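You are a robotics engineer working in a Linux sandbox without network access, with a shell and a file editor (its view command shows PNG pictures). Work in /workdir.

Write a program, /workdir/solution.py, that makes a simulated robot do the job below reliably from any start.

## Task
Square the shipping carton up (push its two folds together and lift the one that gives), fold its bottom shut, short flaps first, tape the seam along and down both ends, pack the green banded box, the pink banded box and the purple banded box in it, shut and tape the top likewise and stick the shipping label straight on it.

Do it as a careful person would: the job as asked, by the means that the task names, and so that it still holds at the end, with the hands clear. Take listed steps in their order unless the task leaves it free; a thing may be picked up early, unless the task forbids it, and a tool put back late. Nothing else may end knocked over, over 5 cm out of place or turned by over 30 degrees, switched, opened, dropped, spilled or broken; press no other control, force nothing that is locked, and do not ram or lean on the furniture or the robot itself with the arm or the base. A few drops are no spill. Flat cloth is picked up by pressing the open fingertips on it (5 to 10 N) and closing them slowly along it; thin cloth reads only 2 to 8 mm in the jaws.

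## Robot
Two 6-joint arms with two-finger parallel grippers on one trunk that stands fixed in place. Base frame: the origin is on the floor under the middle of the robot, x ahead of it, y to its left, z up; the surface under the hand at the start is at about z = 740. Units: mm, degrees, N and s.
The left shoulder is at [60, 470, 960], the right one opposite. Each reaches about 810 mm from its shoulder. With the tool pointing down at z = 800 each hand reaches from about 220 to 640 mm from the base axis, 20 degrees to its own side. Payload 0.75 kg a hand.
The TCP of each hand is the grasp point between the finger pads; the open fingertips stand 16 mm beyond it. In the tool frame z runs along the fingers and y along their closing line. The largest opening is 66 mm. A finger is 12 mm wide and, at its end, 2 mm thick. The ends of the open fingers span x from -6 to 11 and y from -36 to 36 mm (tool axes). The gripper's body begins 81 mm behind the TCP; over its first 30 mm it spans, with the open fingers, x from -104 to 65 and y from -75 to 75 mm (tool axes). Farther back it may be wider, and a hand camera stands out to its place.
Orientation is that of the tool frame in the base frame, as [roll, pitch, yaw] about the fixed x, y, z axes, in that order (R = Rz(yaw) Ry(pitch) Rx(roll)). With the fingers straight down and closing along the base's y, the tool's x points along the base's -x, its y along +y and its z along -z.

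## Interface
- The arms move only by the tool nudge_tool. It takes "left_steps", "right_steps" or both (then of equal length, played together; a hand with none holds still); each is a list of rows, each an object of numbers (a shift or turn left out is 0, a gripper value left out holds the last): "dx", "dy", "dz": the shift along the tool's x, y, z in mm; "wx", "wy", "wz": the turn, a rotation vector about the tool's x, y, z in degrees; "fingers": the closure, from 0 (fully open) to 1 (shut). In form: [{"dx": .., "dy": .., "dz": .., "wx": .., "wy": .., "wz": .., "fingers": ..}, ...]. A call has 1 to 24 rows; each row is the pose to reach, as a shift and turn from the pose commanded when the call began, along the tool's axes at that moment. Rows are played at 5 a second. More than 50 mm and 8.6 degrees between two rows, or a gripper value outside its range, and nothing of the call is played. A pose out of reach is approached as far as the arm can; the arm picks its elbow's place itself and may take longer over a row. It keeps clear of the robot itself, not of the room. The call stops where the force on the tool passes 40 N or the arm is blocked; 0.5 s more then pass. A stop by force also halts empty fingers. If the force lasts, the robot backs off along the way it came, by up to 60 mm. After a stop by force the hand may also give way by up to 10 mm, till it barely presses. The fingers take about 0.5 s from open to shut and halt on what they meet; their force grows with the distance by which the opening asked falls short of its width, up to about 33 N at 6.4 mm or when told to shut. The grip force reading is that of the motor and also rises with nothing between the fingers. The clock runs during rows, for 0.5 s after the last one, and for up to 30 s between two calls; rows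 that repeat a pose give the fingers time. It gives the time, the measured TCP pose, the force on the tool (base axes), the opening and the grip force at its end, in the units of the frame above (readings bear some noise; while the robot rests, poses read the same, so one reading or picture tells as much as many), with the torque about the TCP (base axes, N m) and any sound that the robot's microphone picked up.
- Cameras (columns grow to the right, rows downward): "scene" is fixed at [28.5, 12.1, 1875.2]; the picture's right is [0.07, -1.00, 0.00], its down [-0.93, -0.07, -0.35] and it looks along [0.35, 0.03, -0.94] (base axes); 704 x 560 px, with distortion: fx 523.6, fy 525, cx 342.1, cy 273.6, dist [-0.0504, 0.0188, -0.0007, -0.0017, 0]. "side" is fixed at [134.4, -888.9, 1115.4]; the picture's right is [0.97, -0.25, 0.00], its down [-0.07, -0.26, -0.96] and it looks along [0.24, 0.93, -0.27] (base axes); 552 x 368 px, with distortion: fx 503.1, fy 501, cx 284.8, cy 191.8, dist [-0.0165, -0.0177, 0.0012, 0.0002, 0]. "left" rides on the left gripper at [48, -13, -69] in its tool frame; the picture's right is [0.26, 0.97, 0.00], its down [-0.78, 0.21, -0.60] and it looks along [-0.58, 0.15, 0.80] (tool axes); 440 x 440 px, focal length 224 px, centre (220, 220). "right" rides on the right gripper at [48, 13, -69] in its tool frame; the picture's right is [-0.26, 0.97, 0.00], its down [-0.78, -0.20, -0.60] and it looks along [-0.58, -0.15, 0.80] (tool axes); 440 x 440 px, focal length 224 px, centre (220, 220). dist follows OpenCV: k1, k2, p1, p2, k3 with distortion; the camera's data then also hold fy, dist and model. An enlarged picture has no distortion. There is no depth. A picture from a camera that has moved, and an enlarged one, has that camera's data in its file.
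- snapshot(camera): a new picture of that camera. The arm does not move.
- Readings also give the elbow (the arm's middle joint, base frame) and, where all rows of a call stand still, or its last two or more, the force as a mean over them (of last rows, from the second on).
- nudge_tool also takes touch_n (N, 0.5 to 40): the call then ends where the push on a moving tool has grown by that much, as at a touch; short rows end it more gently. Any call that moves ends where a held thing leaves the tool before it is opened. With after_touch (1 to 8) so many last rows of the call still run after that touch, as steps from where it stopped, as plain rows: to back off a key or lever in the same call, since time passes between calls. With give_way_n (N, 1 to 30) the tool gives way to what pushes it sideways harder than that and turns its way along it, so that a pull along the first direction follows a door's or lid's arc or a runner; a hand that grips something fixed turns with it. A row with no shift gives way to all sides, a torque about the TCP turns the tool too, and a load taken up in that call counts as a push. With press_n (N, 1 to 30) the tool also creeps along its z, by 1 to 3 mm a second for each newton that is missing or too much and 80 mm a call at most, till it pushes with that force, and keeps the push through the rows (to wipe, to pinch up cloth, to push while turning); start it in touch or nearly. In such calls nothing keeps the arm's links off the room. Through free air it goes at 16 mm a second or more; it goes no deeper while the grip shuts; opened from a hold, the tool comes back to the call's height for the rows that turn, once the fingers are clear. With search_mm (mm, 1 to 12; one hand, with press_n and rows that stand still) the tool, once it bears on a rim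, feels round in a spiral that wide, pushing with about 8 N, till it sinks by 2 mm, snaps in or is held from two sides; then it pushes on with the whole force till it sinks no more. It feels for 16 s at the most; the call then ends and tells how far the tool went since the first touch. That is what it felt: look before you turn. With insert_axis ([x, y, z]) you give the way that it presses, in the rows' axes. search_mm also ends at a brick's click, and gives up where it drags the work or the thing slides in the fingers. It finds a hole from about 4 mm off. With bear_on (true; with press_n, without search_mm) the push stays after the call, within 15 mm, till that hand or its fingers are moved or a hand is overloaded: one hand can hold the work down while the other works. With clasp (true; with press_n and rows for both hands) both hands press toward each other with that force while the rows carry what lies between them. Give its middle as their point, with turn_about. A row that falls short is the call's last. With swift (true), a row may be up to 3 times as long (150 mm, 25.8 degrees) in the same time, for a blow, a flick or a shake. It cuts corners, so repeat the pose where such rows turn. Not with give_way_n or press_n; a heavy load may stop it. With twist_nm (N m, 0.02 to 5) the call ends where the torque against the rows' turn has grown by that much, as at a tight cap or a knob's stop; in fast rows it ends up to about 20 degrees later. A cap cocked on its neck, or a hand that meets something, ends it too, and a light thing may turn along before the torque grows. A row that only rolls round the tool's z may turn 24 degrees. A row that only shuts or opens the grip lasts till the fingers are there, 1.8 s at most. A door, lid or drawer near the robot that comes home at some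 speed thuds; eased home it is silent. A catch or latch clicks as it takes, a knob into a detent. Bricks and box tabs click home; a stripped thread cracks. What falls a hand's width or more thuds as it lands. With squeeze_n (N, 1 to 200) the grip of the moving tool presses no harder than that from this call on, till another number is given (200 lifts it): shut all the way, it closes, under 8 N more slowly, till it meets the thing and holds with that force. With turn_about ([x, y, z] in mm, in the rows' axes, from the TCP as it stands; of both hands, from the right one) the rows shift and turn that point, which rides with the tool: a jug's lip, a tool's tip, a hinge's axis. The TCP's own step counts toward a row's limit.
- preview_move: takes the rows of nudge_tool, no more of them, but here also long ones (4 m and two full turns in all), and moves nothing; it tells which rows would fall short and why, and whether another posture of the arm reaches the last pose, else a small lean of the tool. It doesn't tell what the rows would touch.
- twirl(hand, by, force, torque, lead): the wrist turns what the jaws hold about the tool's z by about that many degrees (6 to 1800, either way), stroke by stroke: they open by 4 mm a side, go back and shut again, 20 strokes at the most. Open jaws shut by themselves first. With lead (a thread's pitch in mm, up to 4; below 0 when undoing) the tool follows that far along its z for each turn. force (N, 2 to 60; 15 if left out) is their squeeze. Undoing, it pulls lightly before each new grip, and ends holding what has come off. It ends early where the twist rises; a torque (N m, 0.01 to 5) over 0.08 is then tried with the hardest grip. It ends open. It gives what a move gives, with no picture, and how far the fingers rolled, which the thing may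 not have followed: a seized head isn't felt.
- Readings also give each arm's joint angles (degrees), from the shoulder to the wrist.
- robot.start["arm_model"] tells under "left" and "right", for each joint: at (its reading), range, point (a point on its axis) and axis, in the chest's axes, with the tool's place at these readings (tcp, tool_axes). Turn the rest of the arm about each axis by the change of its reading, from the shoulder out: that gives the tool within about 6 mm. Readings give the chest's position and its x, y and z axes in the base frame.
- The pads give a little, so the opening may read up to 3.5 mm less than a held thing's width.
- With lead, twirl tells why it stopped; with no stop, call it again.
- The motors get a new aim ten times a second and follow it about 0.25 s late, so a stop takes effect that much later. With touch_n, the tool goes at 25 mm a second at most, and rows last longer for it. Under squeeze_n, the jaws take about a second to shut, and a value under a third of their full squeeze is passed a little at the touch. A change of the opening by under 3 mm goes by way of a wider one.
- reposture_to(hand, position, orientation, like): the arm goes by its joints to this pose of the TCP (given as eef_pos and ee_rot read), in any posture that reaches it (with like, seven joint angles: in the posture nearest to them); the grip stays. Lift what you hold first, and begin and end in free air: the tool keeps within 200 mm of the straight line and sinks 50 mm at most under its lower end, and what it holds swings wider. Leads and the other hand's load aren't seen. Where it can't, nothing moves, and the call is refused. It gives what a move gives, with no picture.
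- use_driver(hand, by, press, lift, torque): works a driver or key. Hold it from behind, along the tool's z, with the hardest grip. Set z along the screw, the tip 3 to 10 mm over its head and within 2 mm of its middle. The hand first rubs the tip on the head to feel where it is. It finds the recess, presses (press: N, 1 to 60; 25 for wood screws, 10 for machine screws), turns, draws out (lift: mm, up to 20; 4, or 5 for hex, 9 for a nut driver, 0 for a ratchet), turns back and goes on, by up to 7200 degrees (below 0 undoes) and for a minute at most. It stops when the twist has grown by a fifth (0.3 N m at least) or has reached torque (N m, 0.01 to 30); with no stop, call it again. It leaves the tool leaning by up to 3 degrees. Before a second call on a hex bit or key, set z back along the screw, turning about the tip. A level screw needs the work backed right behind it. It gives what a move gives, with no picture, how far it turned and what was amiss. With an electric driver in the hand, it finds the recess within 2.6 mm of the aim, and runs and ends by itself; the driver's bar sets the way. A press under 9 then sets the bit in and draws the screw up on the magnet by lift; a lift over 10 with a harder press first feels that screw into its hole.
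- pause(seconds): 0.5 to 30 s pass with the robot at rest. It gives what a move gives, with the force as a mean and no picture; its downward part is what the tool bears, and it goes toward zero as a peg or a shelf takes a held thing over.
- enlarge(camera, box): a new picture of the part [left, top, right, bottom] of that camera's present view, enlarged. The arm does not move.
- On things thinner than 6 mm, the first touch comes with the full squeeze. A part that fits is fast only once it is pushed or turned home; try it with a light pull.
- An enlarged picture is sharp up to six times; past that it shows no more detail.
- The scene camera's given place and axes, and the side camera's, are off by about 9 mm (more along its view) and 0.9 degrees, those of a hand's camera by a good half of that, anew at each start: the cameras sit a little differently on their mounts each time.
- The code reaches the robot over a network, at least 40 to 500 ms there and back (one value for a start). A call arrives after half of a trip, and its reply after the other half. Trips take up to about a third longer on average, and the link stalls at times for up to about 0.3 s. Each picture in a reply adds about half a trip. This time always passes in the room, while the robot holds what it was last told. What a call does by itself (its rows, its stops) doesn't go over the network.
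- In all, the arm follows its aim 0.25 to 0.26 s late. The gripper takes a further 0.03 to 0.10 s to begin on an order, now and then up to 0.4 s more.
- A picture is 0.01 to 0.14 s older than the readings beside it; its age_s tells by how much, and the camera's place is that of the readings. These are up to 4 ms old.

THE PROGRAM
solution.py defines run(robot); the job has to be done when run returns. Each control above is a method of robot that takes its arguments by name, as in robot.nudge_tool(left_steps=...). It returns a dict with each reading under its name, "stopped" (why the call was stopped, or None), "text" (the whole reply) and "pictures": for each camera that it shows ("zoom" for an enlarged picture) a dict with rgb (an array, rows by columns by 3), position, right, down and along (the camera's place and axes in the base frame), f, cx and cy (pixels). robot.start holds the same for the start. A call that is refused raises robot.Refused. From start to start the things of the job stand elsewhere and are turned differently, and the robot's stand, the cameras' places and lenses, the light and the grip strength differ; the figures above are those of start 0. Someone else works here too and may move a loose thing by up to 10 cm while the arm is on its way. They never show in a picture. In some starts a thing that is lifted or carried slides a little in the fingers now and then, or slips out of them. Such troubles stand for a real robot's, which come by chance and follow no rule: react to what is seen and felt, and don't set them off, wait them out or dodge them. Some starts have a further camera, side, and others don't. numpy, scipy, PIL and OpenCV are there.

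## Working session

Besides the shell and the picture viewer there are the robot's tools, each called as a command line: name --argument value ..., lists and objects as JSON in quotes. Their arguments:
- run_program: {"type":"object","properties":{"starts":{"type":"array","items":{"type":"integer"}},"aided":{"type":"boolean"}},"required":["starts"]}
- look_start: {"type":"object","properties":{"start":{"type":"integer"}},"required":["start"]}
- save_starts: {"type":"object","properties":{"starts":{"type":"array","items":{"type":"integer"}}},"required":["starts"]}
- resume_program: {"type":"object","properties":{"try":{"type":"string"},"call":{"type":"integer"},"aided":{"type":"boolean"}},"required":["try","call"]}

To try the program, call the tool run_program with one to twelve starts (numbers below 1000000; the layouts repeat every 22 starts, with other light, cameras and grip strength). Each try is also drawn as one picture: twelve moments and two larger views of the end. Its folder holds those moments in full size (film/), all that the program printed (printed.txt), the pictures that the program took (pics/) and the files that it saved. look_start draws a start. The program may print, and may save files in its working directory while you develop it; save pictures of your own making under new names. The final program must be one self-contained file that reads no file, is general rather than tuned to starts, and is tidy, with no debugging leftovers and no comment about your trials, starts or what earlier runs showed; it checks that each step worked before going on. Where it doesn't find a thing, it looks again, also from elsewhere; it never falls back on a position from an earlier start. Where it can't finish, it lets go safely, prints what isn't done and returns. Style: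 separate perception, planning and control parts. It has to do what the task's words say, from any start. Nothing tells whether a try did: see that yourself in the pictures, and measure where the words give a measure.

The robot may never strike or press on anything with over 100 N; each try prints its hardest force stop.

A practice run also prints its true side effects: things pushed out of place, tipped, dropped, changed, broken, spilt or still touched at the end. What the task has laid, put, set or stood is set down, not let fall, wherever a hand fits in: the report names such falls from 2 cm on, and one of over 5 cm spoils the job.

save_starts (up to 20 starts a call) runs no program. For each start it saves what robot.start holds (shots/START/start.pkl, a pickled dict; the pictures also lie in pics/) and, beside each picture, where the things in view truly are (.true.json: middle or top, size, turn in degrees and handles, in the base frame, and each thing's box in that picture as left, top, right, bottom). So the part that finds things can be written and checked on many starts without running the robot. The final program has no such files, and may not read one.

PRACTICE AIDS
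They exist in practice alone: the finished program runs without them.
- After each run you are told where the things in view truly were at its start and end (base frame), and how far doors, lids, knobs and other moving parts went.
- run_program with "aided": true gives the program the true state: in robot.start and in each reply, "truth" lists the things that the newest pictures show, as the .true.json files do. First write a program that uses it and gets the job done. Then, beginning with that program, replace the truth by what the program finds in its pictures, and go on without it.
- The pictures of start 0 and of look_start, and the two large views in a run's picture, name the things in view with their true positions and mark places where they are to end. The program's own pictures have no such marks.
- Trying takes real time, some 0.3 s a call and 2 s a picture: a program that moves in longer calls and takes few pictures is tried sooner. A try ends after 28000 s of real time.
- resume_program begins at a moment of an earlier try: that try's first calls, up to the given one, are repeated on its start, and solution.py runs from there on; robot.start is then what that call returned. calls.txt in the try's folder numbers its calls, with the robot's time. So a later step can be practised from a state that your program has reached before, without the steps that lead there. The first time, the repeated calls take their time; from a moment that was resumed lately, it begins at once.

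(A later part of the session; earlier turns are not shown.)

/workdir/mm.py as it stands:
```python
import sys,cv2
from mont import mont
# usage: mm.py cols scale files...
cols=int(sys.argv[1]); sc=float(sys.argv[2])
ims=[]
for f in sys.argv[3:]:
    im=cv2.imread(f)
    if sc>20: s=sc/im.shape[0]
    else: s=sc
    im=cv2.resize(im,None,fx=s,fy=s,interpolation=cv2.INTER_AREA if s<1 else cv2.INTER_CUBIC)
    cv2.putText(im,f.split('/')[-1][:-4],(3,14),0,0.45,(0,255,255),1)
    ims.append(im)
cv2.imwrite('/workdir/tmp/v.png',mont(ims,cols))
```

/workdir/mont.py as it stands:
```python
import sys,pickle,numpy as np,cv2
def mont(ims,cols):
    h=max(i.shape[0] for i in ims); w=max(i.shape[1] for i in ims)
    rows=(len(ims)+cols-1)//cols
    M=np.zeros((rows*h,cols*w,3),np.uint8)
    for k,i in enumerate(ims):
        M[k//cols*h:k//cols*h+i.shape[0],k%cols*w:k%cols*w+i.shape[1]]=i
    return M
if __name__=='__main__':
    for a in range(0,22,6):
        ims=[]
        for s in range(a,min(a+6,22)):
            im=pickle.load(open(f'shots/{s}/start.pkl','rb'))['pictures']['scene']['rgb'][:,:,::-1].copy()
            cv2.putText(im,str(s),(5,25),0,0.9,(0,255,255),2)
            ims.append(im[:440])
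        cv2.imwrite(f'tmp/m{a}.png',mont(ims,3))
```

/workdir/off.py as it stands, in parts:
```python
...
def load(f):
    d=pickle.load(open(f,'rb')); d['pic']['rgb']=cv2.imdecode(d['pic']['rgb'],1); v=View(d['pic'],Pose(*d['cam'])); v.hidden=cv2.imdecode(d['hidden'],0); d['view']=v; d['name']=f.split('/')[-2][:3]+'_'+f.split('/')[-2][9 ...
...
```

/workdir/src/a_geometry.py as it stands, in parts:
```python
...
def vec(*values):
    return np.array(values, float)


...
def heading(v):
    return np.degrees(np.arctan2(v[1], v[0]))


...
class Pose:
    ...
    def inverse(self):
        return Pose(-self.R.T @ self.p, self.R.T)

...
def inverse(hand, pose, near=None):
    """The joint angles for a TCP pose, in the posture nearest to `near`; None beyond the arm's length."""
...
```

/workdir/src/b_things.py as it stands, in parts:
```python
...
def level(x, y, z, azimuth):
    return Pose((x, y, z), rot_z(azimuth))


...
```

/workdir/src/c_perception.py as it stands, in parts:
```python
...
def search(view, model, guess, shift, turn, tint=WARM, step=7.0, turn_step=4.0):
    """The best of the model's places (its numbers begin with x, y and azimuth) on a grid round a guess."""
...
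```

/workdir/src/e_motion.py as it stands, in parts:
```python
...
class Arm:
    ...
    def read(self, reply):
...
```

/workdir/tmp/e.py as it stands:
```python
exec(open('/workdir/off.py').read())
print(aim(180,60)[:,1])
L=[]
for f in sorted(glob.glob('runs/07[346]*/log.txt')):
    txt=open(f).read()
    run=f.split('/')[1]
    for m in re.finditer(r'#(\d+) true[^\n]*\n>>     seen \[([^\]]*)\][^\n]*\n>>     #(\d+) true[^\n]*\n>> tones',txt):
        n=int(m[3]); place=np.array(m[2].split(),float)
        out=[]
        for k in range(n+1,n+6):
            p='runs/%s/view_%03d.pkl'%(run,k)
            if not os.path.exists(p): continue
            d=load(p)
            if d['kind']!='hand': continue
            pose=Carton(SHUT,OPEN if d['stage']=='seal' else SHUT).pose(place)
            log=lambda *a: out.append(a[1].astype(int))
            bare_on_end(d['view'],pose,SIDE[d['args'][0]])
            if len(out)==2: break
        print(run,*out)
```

```bash
cd /workdir && ls runs/085_start223 runs/085_start223/pics | tail -50; cat runs/085_start223/printed.txt; cat mk.sh final.sh; ls exp
```

```text
186_zoom.json
186_zoom.png
187_zoom.json
187_zoom.png
189_zoom.json
189_zoom.png
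198_zoom.json
198_zoom.png
200_zoom.json
200_zoom.png
212_zoom.json
212_zoom.png
213_zoom.json
213_zoom.png
215_zoom.json
215_zoom.png
228_zoom.json
228_zoom.png
230_right.json
230_right.png
233_zoom.json
233_zoom.png
237_right.json
237_right.png
239_right.json
239_right.png
248_zoom.json
248_zoom.png
250_right.json
250_right.png
253_right.json
253_right.png
262_zoom.json
262_zoom.png
264_right.json
264_right.png
266_right.json
266_right.png
276_zoom.json
276_zoom.png
278_right.json
278_right.png
280_right.json
280_right.png
290_zoom.json
290_zoom.png
292_right.json
292_right.png
294_right.json
294_right.png
Setback: the carton does not stay square
Setback: the robot stopped in row 3 (right hand): the force on the tool passed its limit at 40 N (the readings are from after the stop); the commanded pose is now the measured one
Setback: the robot stopped in row 4 (right hand): the force on the tool passed its limit at 54 N (the readings are from after the stop); the commanded pose is now the measured one
Setback: the robot stopped in row 4 (right hand): the force on the tool passed its limit at 42 N (the readings are from after the stop); the commanded pose is now the measured one
Setback: the robot stopped in row 4 (right hand): the force on the tool passed its limit at 43 N (the readings are from after the stop); the commanded pose is now the measured one
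Setback: the robot stopped in row 2 (right hand): the force on the tool passed its limit at 40 N (the readings are from after the stop); the commanded pose is now the measured one
Stopped while taping the bottom: the robot stopped in row 2 (right hand): the force on the tool passed its limit at 40 N (the readings are from after the stop); the commanded pose is now the measured one.
Not done: taping the bottom; turning the carton over; packing the green banded box; packing the pink banded box; packing the purple banded box; folding the top shut; taping the top; sticking the label on.
#!/bin/bash
# mk.sh "exp files" ["stages"] [run-dir-glob stage]... : several checkpoints may be embedded
cd /workdir; cat src/[a-y]_*.py exp/dbg.py $(for e in $1; do echo exp/$e.py; done) > solution.py
[ -n "$2" ] && echo "STAGES='$2'" >> solution.py
echo "RESUME=[]" >> solution.py; shift; shift
while [ -n "$1" ]; do for f in $(ls runs/$1*/ck_$2.txt); do echo "RESUME+=['$(cut -d' ' -f2 $f)']" >> solution.py; echo resume $(dirname $f) call $(cut -d' ' -f1 $f); done; shift; shift; done
python3 lint.py solution.py
#!/bin/bash
cd /workdir; cat src/[a-y]_*.py | grep -v "^ *log(" > solution.py; python3 lint.py solution.py
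python3 - <<'P'
import ast,re,collections
src=open('solution.py').read(); T=ast.parse(src)
words=collections.Counter(re.findall(r'\w+',src))
for n in ast.walk(T):
    if isinstance(n,(ast.FunctionDef,ast.ClassDef)) and words[n.name]<2 and not n.name.startswith('__'): print('unused def',n.name)
    if isinstance(n,ast.FunctionDef):
        st={x.id for x in ast.walk(n) if isinstance(x,ast.Name) and isinstance(x.ctx,ast.Store)}|{a.arg for a in n.args.args}
        ld={x.id for x in ast.walk(n) if isinstance(x,ast.Name) and isinstance(x.ctx,ast.Load)}
        for v in st-ld-{'_','self'}: print('unused',v,'in',n.name)
    if isinstance(n,ast.Attribute) and isinstance(n.ctx,ast.Store) and words[n.attr]<2: print('unused attr',n.attr)
for n in T.body:
    if isinstance(n,ast.Assign):
        for x in ast.walk(n.targets[0]):
            if isinstance(x,ast.Name) and words[x.id]<2: print('unused const',x.id)
print(len(src.split('\n')),'lines; longest',max(map(len,src.split('\n'))), 'over 125:',sum(len(l)>125 for l in src.split('\n')))
print(re.findall(r'.*(?:truth|open\(|pickle|log\(\'|debug).*',src))
P
b1.py
c1.py
c2.py
c3.py
collect.py
dbg.py
g1.py
g2.py
p1.py
p2.py
watch.py
```

```bash
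cd /workdir; python3 mm.py 3 440 runs/085_start223/pics/{230_right,233_zoom,237_right,239_right,290_zoom,294_right}.png; cat exp/dbg.py; cat exp/c3.py; cat exp/watch.py; cat sm.sh lg.sh
```

```text
# ---- debugging aids (never in the final program)
import pickle, json, time, base64, io
np.set_printoptions(precision=1, suppress=True, linewidth=250)
_L = []
def log(*a):
    if not _L: _L.append(open('log.txt', 'w', buffering=1))
    print(*a, file=_L[0])
class Spy:
    def __init__(s, robot):
        s.r = robot; s.start = robot.start; s.Refused = robot.Refused; s.T = {}; s.fresh = set(); s.n = 0; s.pic=None
        s.cams = dict(robot.start.get('pictures', {})); s.note(robot.start)
    def note(s, r):
        if r.get('pictures'): s.fresh=set()
        for x in r.get('truth') or []:
            n = x['name'].replace('shipping ', '').replace('carton ', ''); s.T[n] = x; s.fresh.add(n)
        for k, c in r.get('pictures', {}).items(): s.cams[k] = s.pic = c
        return r
    def __getattr__(s, k):
        f = getattr(s.r, k)
        def g(**kw):
            s.n += 1
            return s.note(f(**kw))
        return g
_play = Motion.play
def play(self, rows, free):
    want = {h: rows[h][-1].pose for h in rows}
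    ok = _play(self, rows, free)
    for h in rows:
        a = self.arms[h]; t = want[h] @ vec(0, 0, TIP)
        log('  #%d t%.0f %s tip' % (self.robot.n, self.reply['time'], h[0]), *t.round().astype(int), 'err', *(a.tip - t).round(1), 'r%.1f' % a.pose.gap(want[h])[1], 'F', *a.force.round().astype(int), 'w%.1f' % a.width, 'q', *a.angles.round().astype(int))
    extra = [l[:170] for l in self.reply['text'].split('\n') if not l.startswith(('time', 'left_', 'right_', 'chest', 'right joints', 'left joints', 'truth', 'stops so far'))]
    if extra: log('     !!' if ok and 'heard' in extra[0] else '>>   !! #%d'%self.robot.n, extra)
    return ok
Motion.play = play
def true_box(T):
    th=[v['now'] if 'back' not in k else 180-v['now'] for k,v in T.items() if k.endswith('wall')]; th=np.mean(th) if th else 90
    u=vec(-cos(th),sin(th),0); A=vec(120,0,0)-82.5*u; B=A-[240,0,0]
    W={'front':((A+B)/2,-Y),'back':((A+B)/2+165*u,Y),'left':(A+82.5*u,vec(sin(th),cos(th),0)),'right':(B+82.5*u,-vec(sin(th),cos(th),0))}
    a,b=[],[]
    for w,(c,n) in W.items():
        k='carton' if w=='front' else w+' wall'
        if k in T: a.append(c+1.75*n); b.append(T[k]['centre'])
        for e,s in (('top',1),('bottom',-1)):
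            k='%s %s flap'%(w,e)
            if k in T:
                f=T[k]['now']; h=64.5 if w in('front','back') else 60.7
                a.append(c+s*h*Z+42*(s*Z*cos(f)-n*sin(f))+1.75*n); b.append(T[k]['centre'])
    if len(a)<4: return None,th
    a,b=np.array(a),np.array(b); R=Rotation.align_vectors(b-b.mean(0),a-a.mean(0))[0].as_matrix(); return Pose(b.mean(0)-R@a.mean(0),R),th
def tell(r):
    T={k:r.T[k] for k in r.fresh}; K,th=true_box(T); o=[]
    if K is not None: o+=[K.p,'az %.1f'%heading(K.R[:,0]),'up',(K.R[:,2]*100).round().astype(int),'th %.0f'%th,' '.join('%s=%.0f'%(k[:2]+k.split()[1][0].upper(),v['now']) for k,v in sorted(T.items(),key=lambda kv:kv[0].split()[1:2]+[kv[0]]) if 'flap' in k and abs(v['now'])>2)]
    return o
def _keep(f):
    def g(self,*a):
        v=f(self,*a); r=self.motion.robot; p=dict(r.pic); p['rgb']=cv2.imencode('.png',p['rgb'])[1]
        pickle.dump(dict(stage=NOW[0],kind=f.__name__,args=a,pic=p,cam=(v.camera.p,v.camera.R),hidden=cv2.imencode('.png',v.hidden)[1],T={k:r.T[k] for k in r.fresh},
            arms={h:(x.angles,x.offset,x.width,x.pose.p,x.pose.R) for h,x in self.motion.arms.items()},mounts={h:(x.p,x.R) for h,x in self.mounts.items()}),open('view_%03d.pkl'%r.n,'wb'))
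        if f.__name__=='scene' and r.fresh: log('>>     #%d true'%r.n,*tell(r))
        return v
    return g
Eyes.scene=_keep(Eyes.scene); Eyes.hand=_keep(Eyes.hand); NOW=['']
class Pk(pickle.Pickler):
    def persistent_id(s,o):
        if isinstance(o,Spy): return ('spy',0)
        if isinstance(o,View): return ('View',dict(o.__dict__,logs=None,hidden=o.hidden.shape))
        if not isinstance(o,type) and type(o).__name__ in globals() and globals()[type(o).__name__] is type(o) and type(o) is not Rotation: return (type(o).__name__,o.__dict__)
def dumps(o):
    b=io.BytesIO(); Pk(b).dump(o); return base64.b64encode(b.getvalue()).decode()
class Unp(pickle.Unpickler):
    def persistent_load(s,i):
        o=object.__new__(globals()[i[0]]); o.__dict__.update(i[1])
        if i[0]=='View': o.hidden=np.zeros(o.hidden,np.uint8)
        return o
def restore(r):
    name,n,arms,eyes,rest=min((Unp(io.BytesIO(base64.b64decode(c))).load() for c in RESUME),key=lambda c:sum(np.abs(c[2][h]['reading'].p-r.start[h+'_eef_pos']).sum() for h in HANDS)); r.n=n
    job=object.__new__(Job); m=job.motion=Motion(r); job.left,job.right=m.left,m.right; job.eyes=object.__new__(Eyes); job.eyes.motion=m
    job.eyes.__dict__.update(eyes); job.__dict__.update(rest)
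    if job.carton.roll: job.carton=SLEEVE
    for h in HANDS: m.arms[h].__dict__.update(arms[h])
    return job,name
def last(job):
    pose=job.find_carton(); job.eyes.scene(pose.p,170)
    job.motion.travel(left=pose@tip_at((160,20,70),aim(190,60))); job.eyes.hand("left"); job.rest()
    job.motion.travel(right=pose@tip_at((-170,30,90),aim(-40,70))); job.eyes.hand("right"); job.rest()
def stages(job): return dict(zip(ALL.split(),[s for _,s in job.steps()]+[lambda:last(job)]))
def run(robot):
    r=Spy(robot); todo=(STAGES or ALL).split()
    if RESUME: job,name=restore(r); todo=todo[todo.index(name)+1:]
    else: job=Job(r)
    for f in todo:
        log('>> ====',f,'#%d'%r.n,'t%.0f'%job.motion.reply['time']); NOW[0]=f
        e=job.persist(stages(job).get(f) or (lambda:globals()[f](job)),TRIES)
        if e: log('>> TROUBLE',e); print('TROUBLE in',f,e); break
        open('ck_%s.txt'%f,'w').write('%d %s'%(r.n,dumps((f,r.n,{h:a.__dict__ for h,a in job.motion.arms.items()},{k:v for k,v in job.eyes.__dict__.items() if k!='motion'},{k:v for k,v in job.__dict__.items() if k not in('motion','eyes','left','right')}))))
ALL='calibrate stock square stand bottom seal flip green pink purple top seal2 label last'
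STAGES=''; TRIES=5
_carry=Job.carry
def carry_(s,t):
    b=s.place[:3].copy(); _carry(s,t); s.find_carton(); log('>> RESULT wanted',t-b,'left',s.place[:3]-t,'%.0f'%apart(s.place,t))
Job.carry=carry_
def shove(job,d):
    log('>> RESULT shove',d); job.find_carton(); t=job.place[:3]+d
    job.persist(lambda:job.bring(t,22,6),2)
    log('>> RESULT shoved')
def c3(job): shove(job,vec(70,0,0))
def c4(job): job.bring(TAPING_PLACE,13,17); shove(job,vec(30,45,0))
WATCH='bottom'; Motion.ROWS=6
_play2=Motion.play; JOB=[None]
def play2(self,rows,free):
    ok=_play2(self,rows,free); r=self.robot
    if NOW[0] in WATCH.split() and (not free or 'seal' in NOW[0] and 'right' in rows):
        r.enlarge(camera='scene',box=[0,0,*self.robot.start_size]); K,th=true_box({k:r.T[k] for k in r.fresh}); job=JOB[0]
        if K is None: return ok
        if 'seal' in NOW[0]:
            E=job.carton.pose(job.place); R=K.R if K.R[2,2]>0 else K.R@rot_x(180); R=R if R[:,0]@E.R[:,0]>0 else R@rot_z(180); K=Pose(K.p,R)
            G=self.right.pose@job.gun_grip.inverse(); o=['est',E.inverse()@(G@ROLLER),'aim',E.inverse()@(self.right.goal@job.gun_grip.inverse()@ROLLER)]
            if 'red tape gun' in r.fresh:
                g=r.T['red tape gun']; c=vec(*g['centre']); Rg=Rotation.align_vectors([unit(vec(*g['handles'][0])-c),G.R[:,2]],[unit([-93,-16.6,0]),Z],[100,1])[0].as_matrix()
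                o+=['TRUE',K.inverse()@(c+Rg@(ROLLER-29*Z))]
            log('>>     ',*o,'K',K.p[:2],'%.0f'%heading(K.R[:,0]),*[l[7:] for l in self.reply['text'].split('\n') if l.startswith('heard')])
        else: log('>>     K',K.p,'roll %.0f'%heading(K.R[[2,0],2]),'th %.0f'%th,'tips',*[K.inverse()@self.arms[h].tip for h in HANDS])
    return ok
Motion.play=play2
_restore=restore
def restore(r):
    job,name=_restore(r); JOB[0]=job; r.start_size=job.eyes.whole.hidden.shape[::-1]; return job,name
_init=Job.__init__
def init(s,r): _init(s,r); JOB[0]=s; r.start_size=s.eyes.whole.hidden.shape[::-1]
Job.__init__=init
#!/bin/bash
# sm.sh run-glob : compact summary
for d in runs/$1; do echo "-- $d"; grep ">>" $d/log.txt | sed 's/^>> *//; s/np.float64//g; s/\(\.[0-9][0-9]\)[0-9]\{3,\}/\1/g; s/  */ /g; s/\[ /[/g' | awk '/^====/{st=$2; next} /TROUBLE|SETBACK|!!|NOTE|^label|^packed|rise .*(18|20) /{printf "%s: %s\n", st, substr($0,1,110)}' | grep -v "${2:-XXXX}"; done
#!/bin/bash
# lg.sh run-glob [from-pattern] [to-pattern] [all] : key lines (or all) of runs' logs
for d in runs/$1; do echo "-- $d"; sed -n "/${2:-====}/,/${3:-XXXX}/p" $d/log.txt | grep "${4:->>}" | sed 's/^>> *//; s/ q .*//; s/ w6[56]\..//; s/np.float64//g; s/\(\.[0-9]\)[0-9]\{3,\}/\1/g; s/  */ /g' | cut -c1-170; done
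```

View /workdir/tmp/v.png

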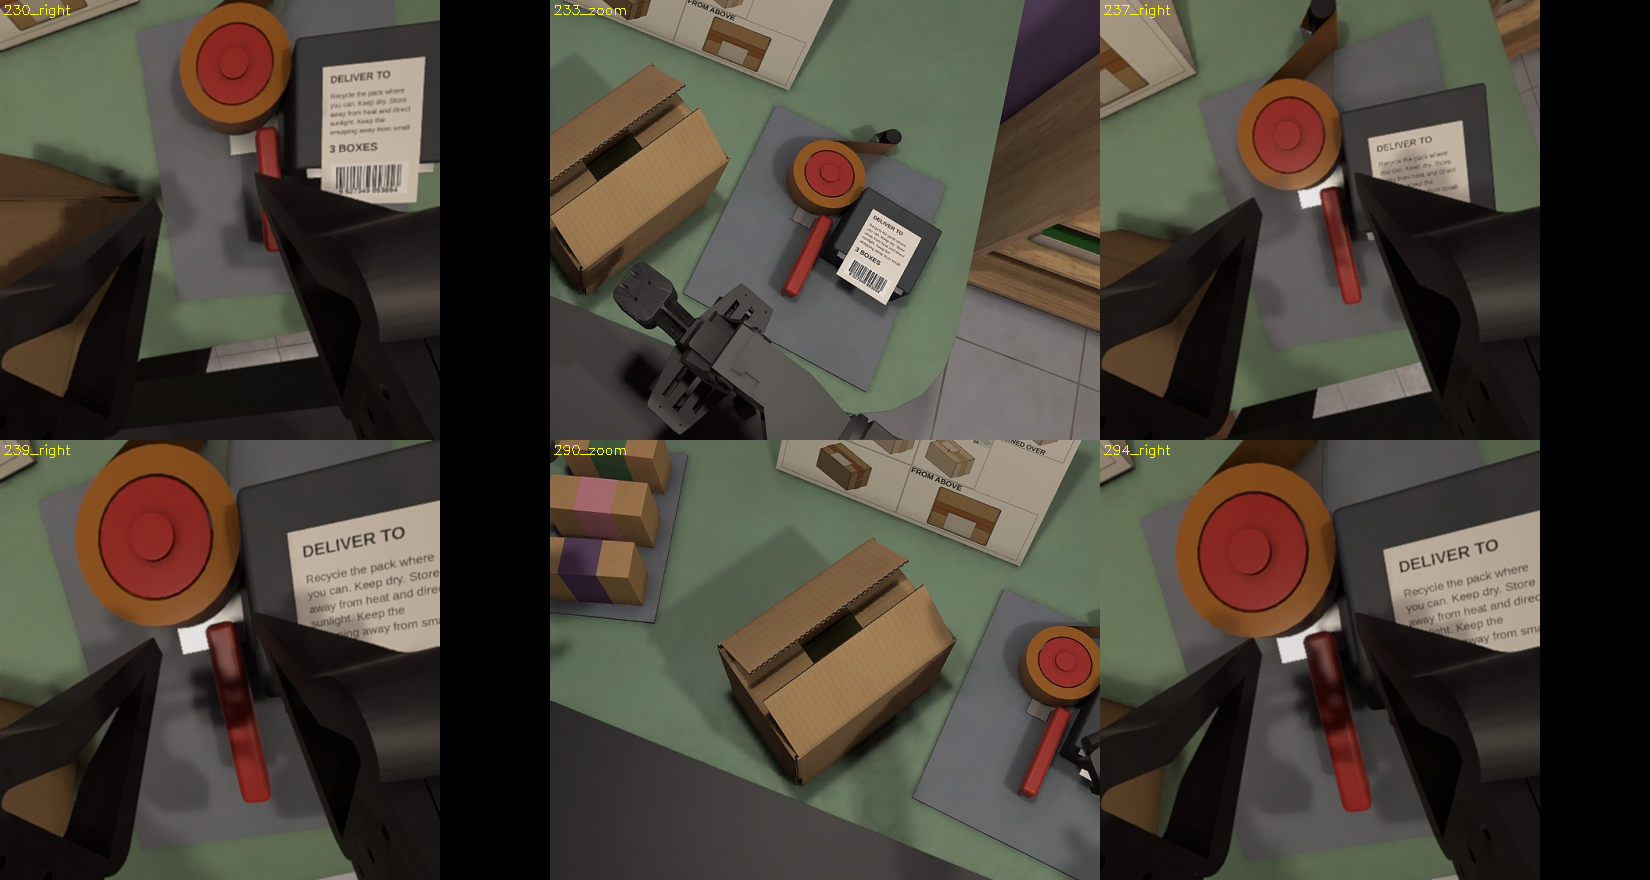

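```bash
cd /workdir && ls runs/085_start223; ls shots | head -3; f=$(ls shots/*/pics/*scene.true.json | head -1); python3 - <<P
import json
d=json.load(open("$f"))
for x in (d if isinstance(d,list) else d.get('things',d)):
    if any(k in x['name'] for k in ('gun','label','feeder','board','mat')): print(x)
P
grep -h "spot gun\|homed" runs/07[3-9]*/log.txt runs/08*/log.txt 2>/dev/null | head -0
python3 - <<'P'
import glob,re,numpy as np
for f in sorted(glob.glob('/workdir/runs/0[6-8]*/log.txt')):
    L=open(f).read().split('\n'); st=''
    for l in L:
        if '====' in l: st=l.split()[2]
        m=re.search(r'homed \[(.*?)\] \[(.*?)\] (\S+) (\S+)',l)
        if m:
            a,b=[np.array(m[i].split(),float) for i in (1,2)]
            if np.linalg.norm(a[:2]-b[:2])>30 or float(m[4])<0.6: print(f.split('/')[3],st,a,b,m[3],m[4])
P
```

```text
calls.txt
film
film.png
pics
printed.txt
solution.py
0
1
10
{'name': 'shipping label', 'centre': [406.0, -404.0, 821.0], 'size': [76.0, 114.0, 0.0], 'yaw': -88.0, 'tilt': 0, 'foot_top_z': [820.0, 822.0], 'box': [530, 264, 571, 316]}
067_start56 green [470.6 554.   26.3] [488.1 552.3  30.6] 0.73 0.42
067_start56 purple [535.3 359.7  31.6] [519.  379.   28.1] 0.75 0.34
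067_start56 purple [535.3 359.7  31.6] [517.2 383.   30.9] 0.76 0.41
067_start56 purple [535.3 359.7  31.6] [517.7 384.7  35.8] 0.75 0.31
072_start66 pink [575.1 437.1  68.6] [576.5 435.6  69. ] 0.79 0.54
072_start66 pink [575.2 437.   68.6] [576.6 436.1  68.5] 0.81 0.54
072_start66 pink [575.2 437.   68.6] [576.6 436.1  68.8] 0.81 0.54
072_start66 pink [575.2 437.   68.6] [573.2 436.8  68.5] 0.80 0.59
072_start66 pink [575.2 437.   68.6] [576.8 436.1  68.8] 0.80 0.54
072_start66 pink [575.2 437.   68.6] [576.7 435.8  68.6] 0.81 0.54
072_start66 pink [575.2 437.   68.6] [576.6 435.8  69. ] 0.79 0.57
072_start66 pink [575.2 437.1  68.6] [576.3 435.9  68.7] 0.80 0.54
072_start66 pink [575.2 437.   68.6] [573.9 436.7  68.2] 0.80 0.57
072_start66 pink [575.2 437.   68.6] [576.8 436.2  68.7] 0.81 0.54
072_start66 pink [575.2 437.   68.6] [576.1 435.7  69.1] 0.79 0.56
072_start66 pink [575.2 437.   68.6] [573.1 436.8  68.4] 0.80 0.57
077_start121 purple [413.8 492.6  60.7] [427.2 524.4  58.8] 0.92 0.90
084_start215 pink [497.7 409.2   9.9] [541.6 416.4   2.6] 1.00 0.82
```

```bash
cd /workdir && cat runs/085_start229/printed.txt; cat dry.py; sed -n 1,174p src/a_geometry.py | grep -n "def \|^[A-Z_, ]* = " 
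```

```text
Setback: the right arm cannot reach [ 369.  -30. 1107.]
While letting go: the right arm cannot reach [ 370.  -31. 1107.]
While letting go: the right arm cannot reach [ 371.  -31. 1107.]
While letting go: the tape gun is still at the carton
While letting go: the tape gun is still at the carton
Setback: the tape has a gap
Setback: the tape has a gap
The carton is packed, taped and labelled.
# offline reach / clearance check of the whole job for the 22 layouts:  [N=stages] [KICK=stage] python3 dry.py [layouts] 
exec(open('/workdir/tmp/t5.py').read().split("if __name__")[0])
from scipy.spatial import cKDTree
log=lambda *a:None
def dense(solids,n=3):
    o=[]
    for s in solids:
        for t in np.linspace(0,.5,n): o.append((s[:,None]*t+s[None]*(1-t)).reshape(-1,3))
    return np.unique(np.vstack(o).round(),axis=0)
HS={}
def hand_pts(w):
    w=round(w/6)*6
    if w not in HS: HS[w]=dense(hand_solids(w),2)
    return HS[w]
def boxdist(P,c):
    o=c[0]; A=np.array([c[4]-o,c[2]-o,c[1]-o]); L=np.linalg.norm(A,axis=1); l=(P-o)@(A/L[:,None]).T; b=np.maximum(-l,l-L)
    return (np.linalg.norm(np.maximum(b,0),axis=1)+np.minimum(b.max(1),0)).min()
class Fake:
    Refused=Exception
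    def __init__(s,st): s.start=st
locate_held_label=lambda *a:Sighting(np.zeros(4),1,1)
bare_on_lid=bare_on_end=lambda *a:False
box_stands_at=lambda *a:True
locate=lambda v,m,g,*a:Sighting(g,1,1)
def dry(s,todo,kick=None):
    st=start(s); T=truth(s); T2={k.replace('shipping ','').replace('carton ',''):v for k,v in T.items()}; K,_=true_box(T2); b,g,l=layout(s)
    if 'red tape gun' in T: g=vec(*T['red tape gun']['centre'][:2],T['red tape gun']['yaw'])
    job=Job(Fake(st)); m=job.motion; job.place=vec(*K.p[:2],heading(K.R[:,0]),2); job.things=dict(zip(BAND_TONES,b),gun=g,label=l)
    job.squaring_spot,job.aside=squaring_place(obstacles(job.things))
    worst={}
    def note(k,v,lim):
        k=(NOW[0],k)
        if v<lim and v<worst.get(k,(1e9,))[0]: worst[k]=(v,line())
    def frames():
        f=sys._getframe()
        while f:
            if f.f_locals.get('self') is job: yield f
            f=f.f_back
    def line():
        for f in frames():
            if f.f_code.co_name not in('rest','close_on','home_in','roll'): return f.f_code.co_name+': '+SRC[f.f_lineno-1].strip()[:60]
        return ''
    def play(rows,free):
        plans={h:m.arms[h].commands(r,free) for h,r in rows.items()}; m.sounds+=['rip']*4
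        fn={f.f_code.co_name for f in frames()}
        things=dict(job.things,label=l)
        for c in BAND_TONES:
            if c==NOW[0] and (job.held_box or 'take_box' in fn or 'lower_box' in fn): things.pop(c,None)
        O=obstacles(things); n=2*(len(things)-2); names=['box']*(n//2)+['boxboard']*(n//2)+['gun']*5+['board','plate']
        if job.gun_grip is not None or fn&{'take_gun','put_gun_back'}: O,names=O[:n]+O[-2:],names[:n]+names[-2:]
        C=job.carton.model(job.place) if free and 'stick_label' not in fn else []
        for k in range(len(next(iter(rows.values())))):
            for h in rows:
                a=m.arms[h]; q=plans[h][k][0]; a.angles=q.copy(); a.goal_angles=q; a.aim=rows[h][k]; a.way=plans[h][k][1]
                if a.aim.fingers is not None: a.width=66*(1-a.aim.fingers)
                note(h[0]+' margin',joint_margin(q),5); note(h[0]+' q5',abs(q[4]),13); note(h[0]+' slack',606-np.linalg.norm(arm_points(h,q)[1]-SHOULDER[h]),20)
            P={h:m.arms[h].pose@hand_pts(m.arms[h].width) for h in HANDS}
            F={}
            for h in HANDS:
                e,w,R=arm_points(h,m.arms[h].angles); F[h]=np.vstack([np.linspace(e,w,8),np.linspace(w,w+90*R[:,2],3)])
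            note('hands',cKDTree(P['left']).query(P['right'])[0].min(),12)
            note('arms',min(cKDTree(np.vstack([P[h],F[h]])).query(F[o])[0].min() for h,o in(HANDS,HANDS[::-1])),65)
            for h in rows:
                Q=P[h]
                if h=='right' and job.gun_grip is not None:
                    G=m.right.pose@job.gun_grip.inverse(); Gp=G@np.vstack([dense(GUN_SOLIDS[:1],2),GUN_SOLIDS[1],drum(ROLLER,13,(4,54))]); Q=np.vstack([Q,Gp]) if free else Q
                    note('gun-left',cKDTree(P['left']).query(Gp)[0].min(),10); note('gun-plate',ROBOT_PLATE.distance(Gp),8)
                if job.held_box and h=='left' and free: Q=np.vstack([Q,m.left.pose@job.held_box[1].inverse()@dense([block((-73,73),(-28,28),(0,108))],3)])
                for nm,o in zip(names,O): note(h[0]+' '+nm,min(o.distance(Q),o.distance(F[h])-35),5 if o.high[2]>746 else 0)
                if len(C): note(h[0]+' carton',min(min(boxdist(Q,c),boxdist(F[h],c)-35) for c in C),6)
                note(h[0]+' wall',620-Q[:,1].max(),0); note(h[0]+' table',Q[:,2].min()-TABLE,-1)
        return True
    m.play=play; m.settle=lambda *a:None; m.wait=lambda s:None; m.reply=dict(m.reply)
    def grip(h,f):
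        a=m.arms[h]; a.width=66*(1-f)
        if f==1 and 'seal' in NOW[0]: a.width=22
        if f==1 and NOW[0] in SLOTS: a.width=54
        return a.width
    m.grip=grip
    def sight(*a):
        if job.place[3]>80: job.place[3]=90
        return Sighting(job.place,1,1)
    job.sight_carton=sight; job.eyes.hand=job.eyes.scene=lambda *a:None; job.check_box=lambda:True; job.check_gun=lambda:None; globals()["confirm_carton"]=sight
    globals()['locate_thing']=lambda v,n,*a:Sighting(job.things[n],1,1)
    for k in DRY: setattr(job,k,partial(DRY[k],job))
    def raise_fold(plan,w): m.together([plan.at_folds(w,9),plan.at_folds(w,0),plan.at_folds(w,0,12,70)],step=10,free=False); return 'open'
    job.raise_fold=raise_fold; NOW[0]='start'; m.travel(0,**REST); m.travel(0,**TUCKED); m.travel(0,**REST); S=stages(job)
    for f in todo:
        NOW[0]=f
        if kick and kick[0]==f:
            new=job.place+kick[1]; rim=np.vstack(job.carton.model(new))*[1,1,0]+[0,0,741]; rim=dense([x*[1,1,0]+[0,0,741] for x in job.carton.model(new)],2)
            if min(o.distance(rim) for o in obstacles(job.things))<0: return {}
            job.place=new; worst.clear()
        try: S[f]()
        except Trouble as e: worst[(f,'TROUBLE '+str(e)[:26])]=(0,str(e)[26:]+' '+[t.name+':'+SRC[t.lineno-1].strip()[:50] for t in __import__('traceback').extract_tb(e.__traceback__) if t.name in Job.__dict__ and t.name not in('close_on','roll')][-1]); break
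        if kick and kick[0]==f: break
    return worst
DRY={}
SRC=''.join(open(f).read() for f in sorted(glob.glob('/workdir/src/[a-y]_*.py'))).split('\n')
if os.environ.get("TP"): TAPING_PLACE=vec(*map(float,os.environ["TP"].split()))
def one(s):
    k=os.environ.get('KICK'); kick=None
    if k: a=s*137.5; kick=(k,vec(100*cos(a),100*sin(a),0,0))
    return dry(s%22,ALL.split()[2:-1][:int(os.environ.get('N',99))],kick)
if __name__=='__main__':
    import multiprocessing as mp
    L=[int(a) for a in sys.argv[1:]] or range(22); A={}
    for s,w in zip(L,mp.Pool(2).map(one,L,1)):
        for k,v in w.items(): A.setdefault(k,[]).append((round(v[0]),s,v[1]))
    order=['start']+ALL.split()
    for k in sorted(A,key=lambda k:(order.index(k[0]),k[1])): v=sorted(A[k]); print(*k,'n%d'%len(v),' '.join('%d@%d'%x[:2] for x in v[:4]),'|',v[0][2])
16:HANDS = ("left", "right")
17:X, Y, Z = np.eye(3)
18:TABLE = 740.0
19:TIP = 16.0                      # the fingertips beyond the TCP
20:UPPER_ARM = np.array([60.0, 0.0, 300.0])
21:FOREARM, WRIST = 300.0, 200.0
22:SHOULDER = {"left": np.array([60.0, 470.0, 960.0]), "right": np.array([60.0, -470.0, 960.0])}
23:MIRROR = {"left": -1.0, "right": 1.0}
24:JOINT_LOW = np.array([-175.0, -104.0, 2.0, -175.0, -105.0, -175.0])
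25:JOINT_HIGH = np.array([175.0, 70.0, 178.0, 175.0, 126.0, 175.0])
26:FLANGE = np.array([[0.0, 0.0, 1.0], [0.0, 1.0, 0.0], [-1.0, 0.0, 0.0]])
33:def vec(*values):
37:def unit(v):
41:def sin(deg):
45:def cos(deg):
49:def heading(v):
53:def wrap(deg, period=360.0):
57:def apart(a, b):
62:def rot_x(deg):
67:def rot_y(deg):
72:def rot_z(deg):
77:def from_rotvec(deg):
81:def to_rotvec(R):
85:def aim(azimuth, down, roll=0.0):
93:    def __init__(self, p=(0, 0, 0), R=None):
97:    def __matmul__(self, other):
102:    def inverse(self):
105:    def shifted(self, d):
108:    def turned(self, R, about):
111:    def toward(self, other, t):
114:    def gap(self, other):
118:def tip_at(point, R, across=0.0):
123:def arm_points(hand, q):
132:def forward(hand, q):
137:def flip_wrist(q):
141:def inverse(hand, pose, near=None):
151:    M = (rot_z(heading(w)) @ rot_y(-slope)).T @ pose.R @ FLANGE.T
161:def jacobian(hand, q, point):
172:def joint_margin(q):
```

```bash
cd /workdir && python3 - <<'P'
from PIL import Image
a=Image.open('runs/085_start223/pics/233_zoom.png'); print(a.size)
w,h=a.size
a.crop((int(w*.3),int(h*.22),int(w*.78),int(h*.78))).resize((1000,int(1000*h*.56/(w*.48))),Image.LANCZOS).save('tmp/a.png')
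print(int(w*.3),int(h*.22),1000/(int(w*.78)-int(w*.3)))
P
cat runs/085_start223/pics/233_zoom.json; python3 mm.py 2 500 start0/pics/000_side.png runs/085_start223/film/$(ls runs/085_start223/film | tail -1); ls runs/085_start223/film; sed -n 1,60p tmp/t5.py
```

```text
(704, 563)
211 123 2.9585798816568047
{"position": [64.8, -111.9, 1855.3], "right": [0.376, -0.9266, 0.0], "down": [-0.8613, -0.3495, -0.3688], "along": [0.3417, 0.1387, -0.9295], "f": 935.1, "cx": 48.5, "cy": 158.1, "age_s": 0.022}00_0s.png
01_33s.png
02_61s.png
03_83s.png
04_105s.png
05_131s.png
06_179s.png
07_224s.png
08_292s.png
09_385s.png
10_482s.png
11_564s.png
exec(open('/workdir/off.py').read()); sys.path.insert(0,'/workdir'); from tr import *
def layout(s):
    T=truth(s); boxes=[vec(*T[c+' banded box']['centre'][:2],T[c+' banded box']['yaw']) for c in BAND_TONES]; l=T['shipping label']; L=level(*l['centre'][:2],0,l['yaw']+90)
    return boxes,vec(*(L@vec(1,145,0))[:2],l['yaw']+95),vec(*l['centre'][:2],l['yaw']+90)
def comp(plan):
    o=[]
    for h,s in zip(HANDS,plan.at_folds(plan.HEIGHTS,0,1,90)):
        q=inverse(h,s.pose); J=jacobian(h,q,s.pose@s.at); d=J@((s.push@J)/1000/STIFFNESS); o+=[np.linalg.norm(d)]
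    return o
if __name__=='__main__':
  for s in range(22):
    O=obstacles(*layout(s)); t=time.time(); p,asd=squaring_place(O); plan=Squaring(p,asd); hand=skin(hand_solids(0))
    stops=plan.at_folds(plan.HEIGHTS,out=12)+plan.opened(35,0)+plan.opened(60,0)+plan.opened(85,0)
    print(s,p,asd,np.round(comp(plan),1).tolist(),round(min(o.distance(stops[1].pose@vec(11,0,16)-Z*50) for o in O)),[round(min(o.distance(st.pose@hand) for o in O if o.high[2]>746)) for st in stops],round(min(o.distance(skin(flat_carton(p))*[1,1,0]+[0,0,700]) for o in O)),'%.1fs'%(time.time()-t))
```

View /workdir/tmp/a.png

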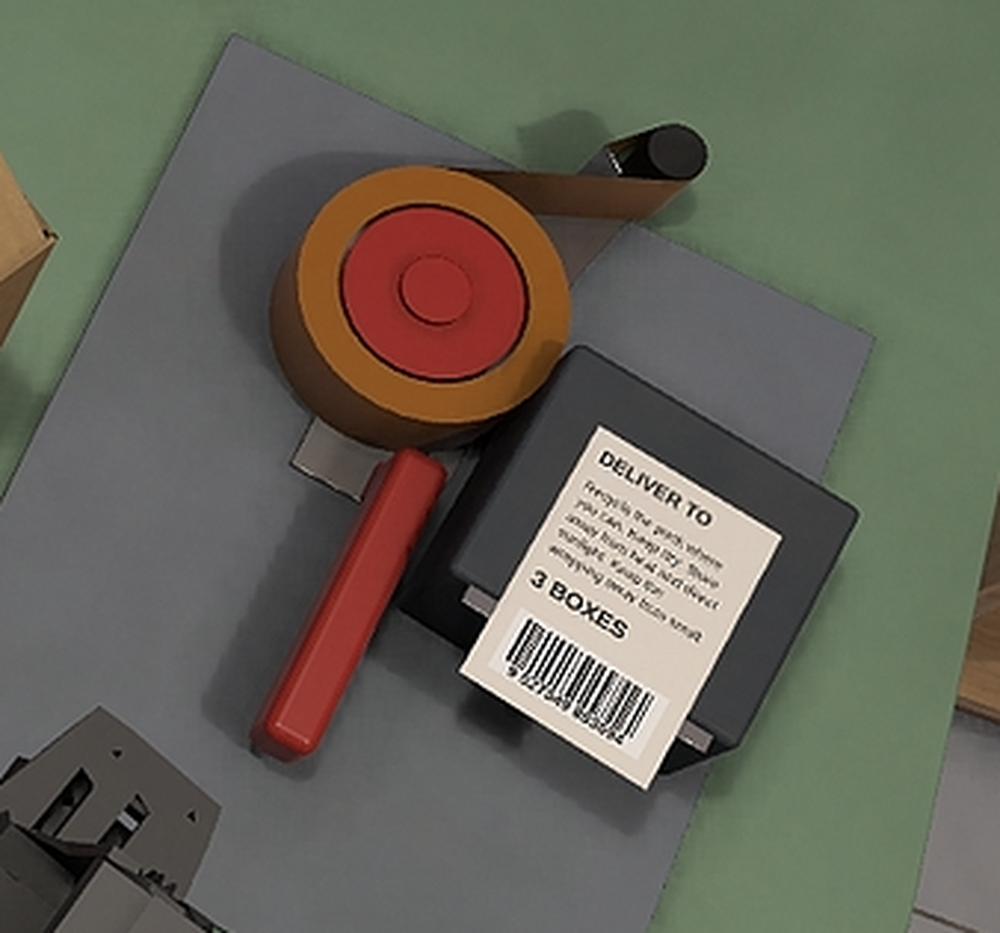

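View /workdir/tmp/v.png

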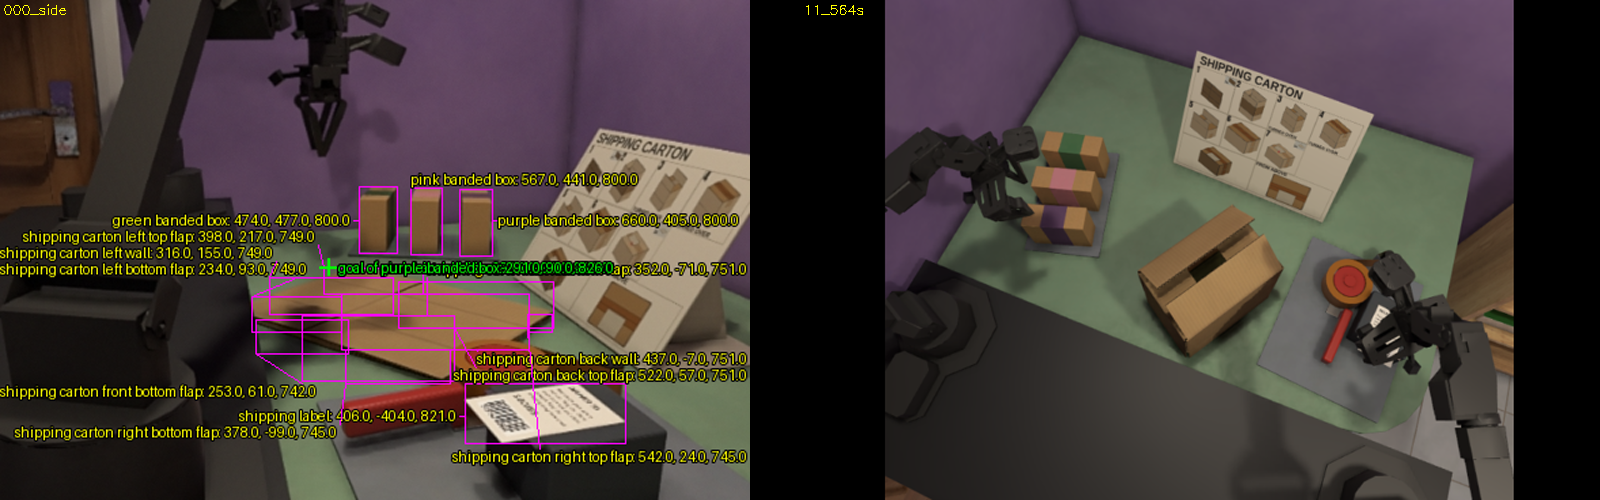

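```bash
cd /workdir && cat > tmp/bp.py <<'P'
exec(open('/workdir/off.py').read())
import json
c=json.load(open('runs/085_start223/pics/233_zoom.json'))
def bp(u,v,z):
    u=211+u/2.95858; v=123+v/2.95858
    d=vec(*c['along'])+vec(*c['right'])*(u-c['cx'])/c['f']+vec(*c['down'])*(v-c['cy'])/c['f']
    p=vec(*c['position']); return p+d*(z-p[2])/d[2]
L=np.array([bp(*q,821) for q in ((599,427),(782,536),(647,788),(460,672))]); m=L.mean(0); az=heading(L[0]+L[1]-L[2]-L[3]); F=level(*m[:2],0,az).inverse()
print(m,az,[F@x for x in L])
print('feeder',[F@bp(*q,820) for q in ((573,343),(862,510),(741,747),(451,572))])
print('feeder foot',F@bp(398,606,746))
print('hub',F@bp(435,292,800),'boss',F@bp(436,254,802),F@bp(436,325,802))
print('handle',F@bp(420,452,792),F@bp(288,740,792),'roller',F@bp(678,151,800))
print('mat',[F@bp(*q,746) for q in((233,35),(876,338))])
P
python3 tmp/bp.py; grep -n "def locate_thing" -A28 src/c_perception.py; sed -n 84,122p src/a_geometry.py
```

```text
[ 413.9 -417.1  821. ] -12.767598164578018 [array([ 56.4,  38.1, 821. ]), array([ 57.7, -38.1, 821. ]), array([-56.3, -38. , 821. ]), array([-57.7,  38. , 821. ])]
feeder [array([ 81.4,  61.4, 820. ]), array([ 84.7, -58.9, 820. ]), array([-22.8, -60.1, 820. ]), array([-25.9,  58.2, 820. ])]
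feeder foot [-23.   57.6 746. ]
hub [ 78.4 113.3 800. ] boss [ 92.  120.7 802. ] [ 65.5 106.7 802. ]
handle [ 20.   86.2 792. ] [-108.    74.4  792. ] roller [188.7  60.4 800. ]
mat [array([157.5, 235.3, 746. ]), array([190.6, -52.7, 746. ])]
338:def locate_thing(view, name, guess, shift, turn):
339-    """Find the gun, the label or the box with a band of this colour within `shift` mm and `turn` degrees of a guess."""
340-    if name in BAND_TONES:
341-        seen = locate_box(view, name, guess, shift, turn) if shift < BOX[1] else spot_box(view, name, guess, shift)
342-    else:
343-        model, tint = (gun_model, WARM) if name == "gun" else (label_model, BLUE)
344-        seen = locate(view, model, (*guess, 0), (20, 20, 5, 3), shift, turn, tint)
345-    return Sighting(seen.numbers[:3], seen.in_sight, seen.fitting)
346-
347-
348-class HandShot:
349-    """A hand camera's view, with the joint readings and the camera's stated mount."""
350-
351-    def __init__(self, hand, view, angles, mount):
352-        self.hand, self.view, self.angles, self.mount = hand, view, angles, mount
353-
354-
355-def calibrate(scene, shots, carton):
356-    """How the arms and cameras differ from their stated build, from views of the flat carton, whose place is fitted too.
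357-
358-    Gives the carton's numbers, the scene camera's error, each hand's (base, joint offsets, mount error)
359-    and the share of the outlines that fits.
360-    """
361-    stated = scene.camera
362-    first = {"left": 9, "right": 27}
363-    prior = np.r_[carton, np.zeros(42)]
364-    arm_spread = [4.0] * 3 + [0.25] * 3 + [0.5] * 3 + [2.0] * 3 + [4.0] * 3 + [0.4] * 3
365-    spread = np.r_[30, 30, 3, 6, 6, 10, [0.6] * 3, arm_spread * 2]
366-    views = [scene] + [shot.view for shot in shots]

def aim(azimuth, down, roll=0.0):
    """Tool axes with the fingers toward an azimuth and so far below level; at roll 0 they close level."""
    return rot_z(azimuth) @ rot_y(90 + down) @ rot_z(roll)


class Pose:
    """A place and three axes."""

    def __init__(self, p=(0, 0, 0), R=None):
        self.p = np.array(p, float)
        self.R = np.eye(3) if R is None else np.array(R, float)

    def __matmul__(self, other):
        if isinstance(other, Pose):
            return Pose(self.p + self.R @ other.p, self.R @ other.R)
        return self.p + np.asarray(other, float) @ self.R.T

    def inverse(self):
        return Pose(-self.R.T @ self.p, self.R.T)

    def shifted(self, d):
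        return Pose(self.p + np.asarray(d, float), self.R)

    def turned(self, R, about):
        return Pose(np.asarray(about) + R @ (self.p - about), R @ self.R)

    def toward(self, other, t):
        return Pose(self.p + (other.p - self.p) * t, self.R @ from_rotvec(to_rotvec(self.R.T @ other.R) * t))

    def gap(self, other):
        return np.linalg.norm(other.p - self.p), np.linalg.norm(to_rotvec(self.R.T @ other.R))


def tip_at(point, R, across=0.0):
    """The TCP pose that puts the fingertips (or the point `across` mm along the tool's y) on a point."""
    return Pose(np.asarray(point, float) - R @ vec(0, across, TIP), R)
```

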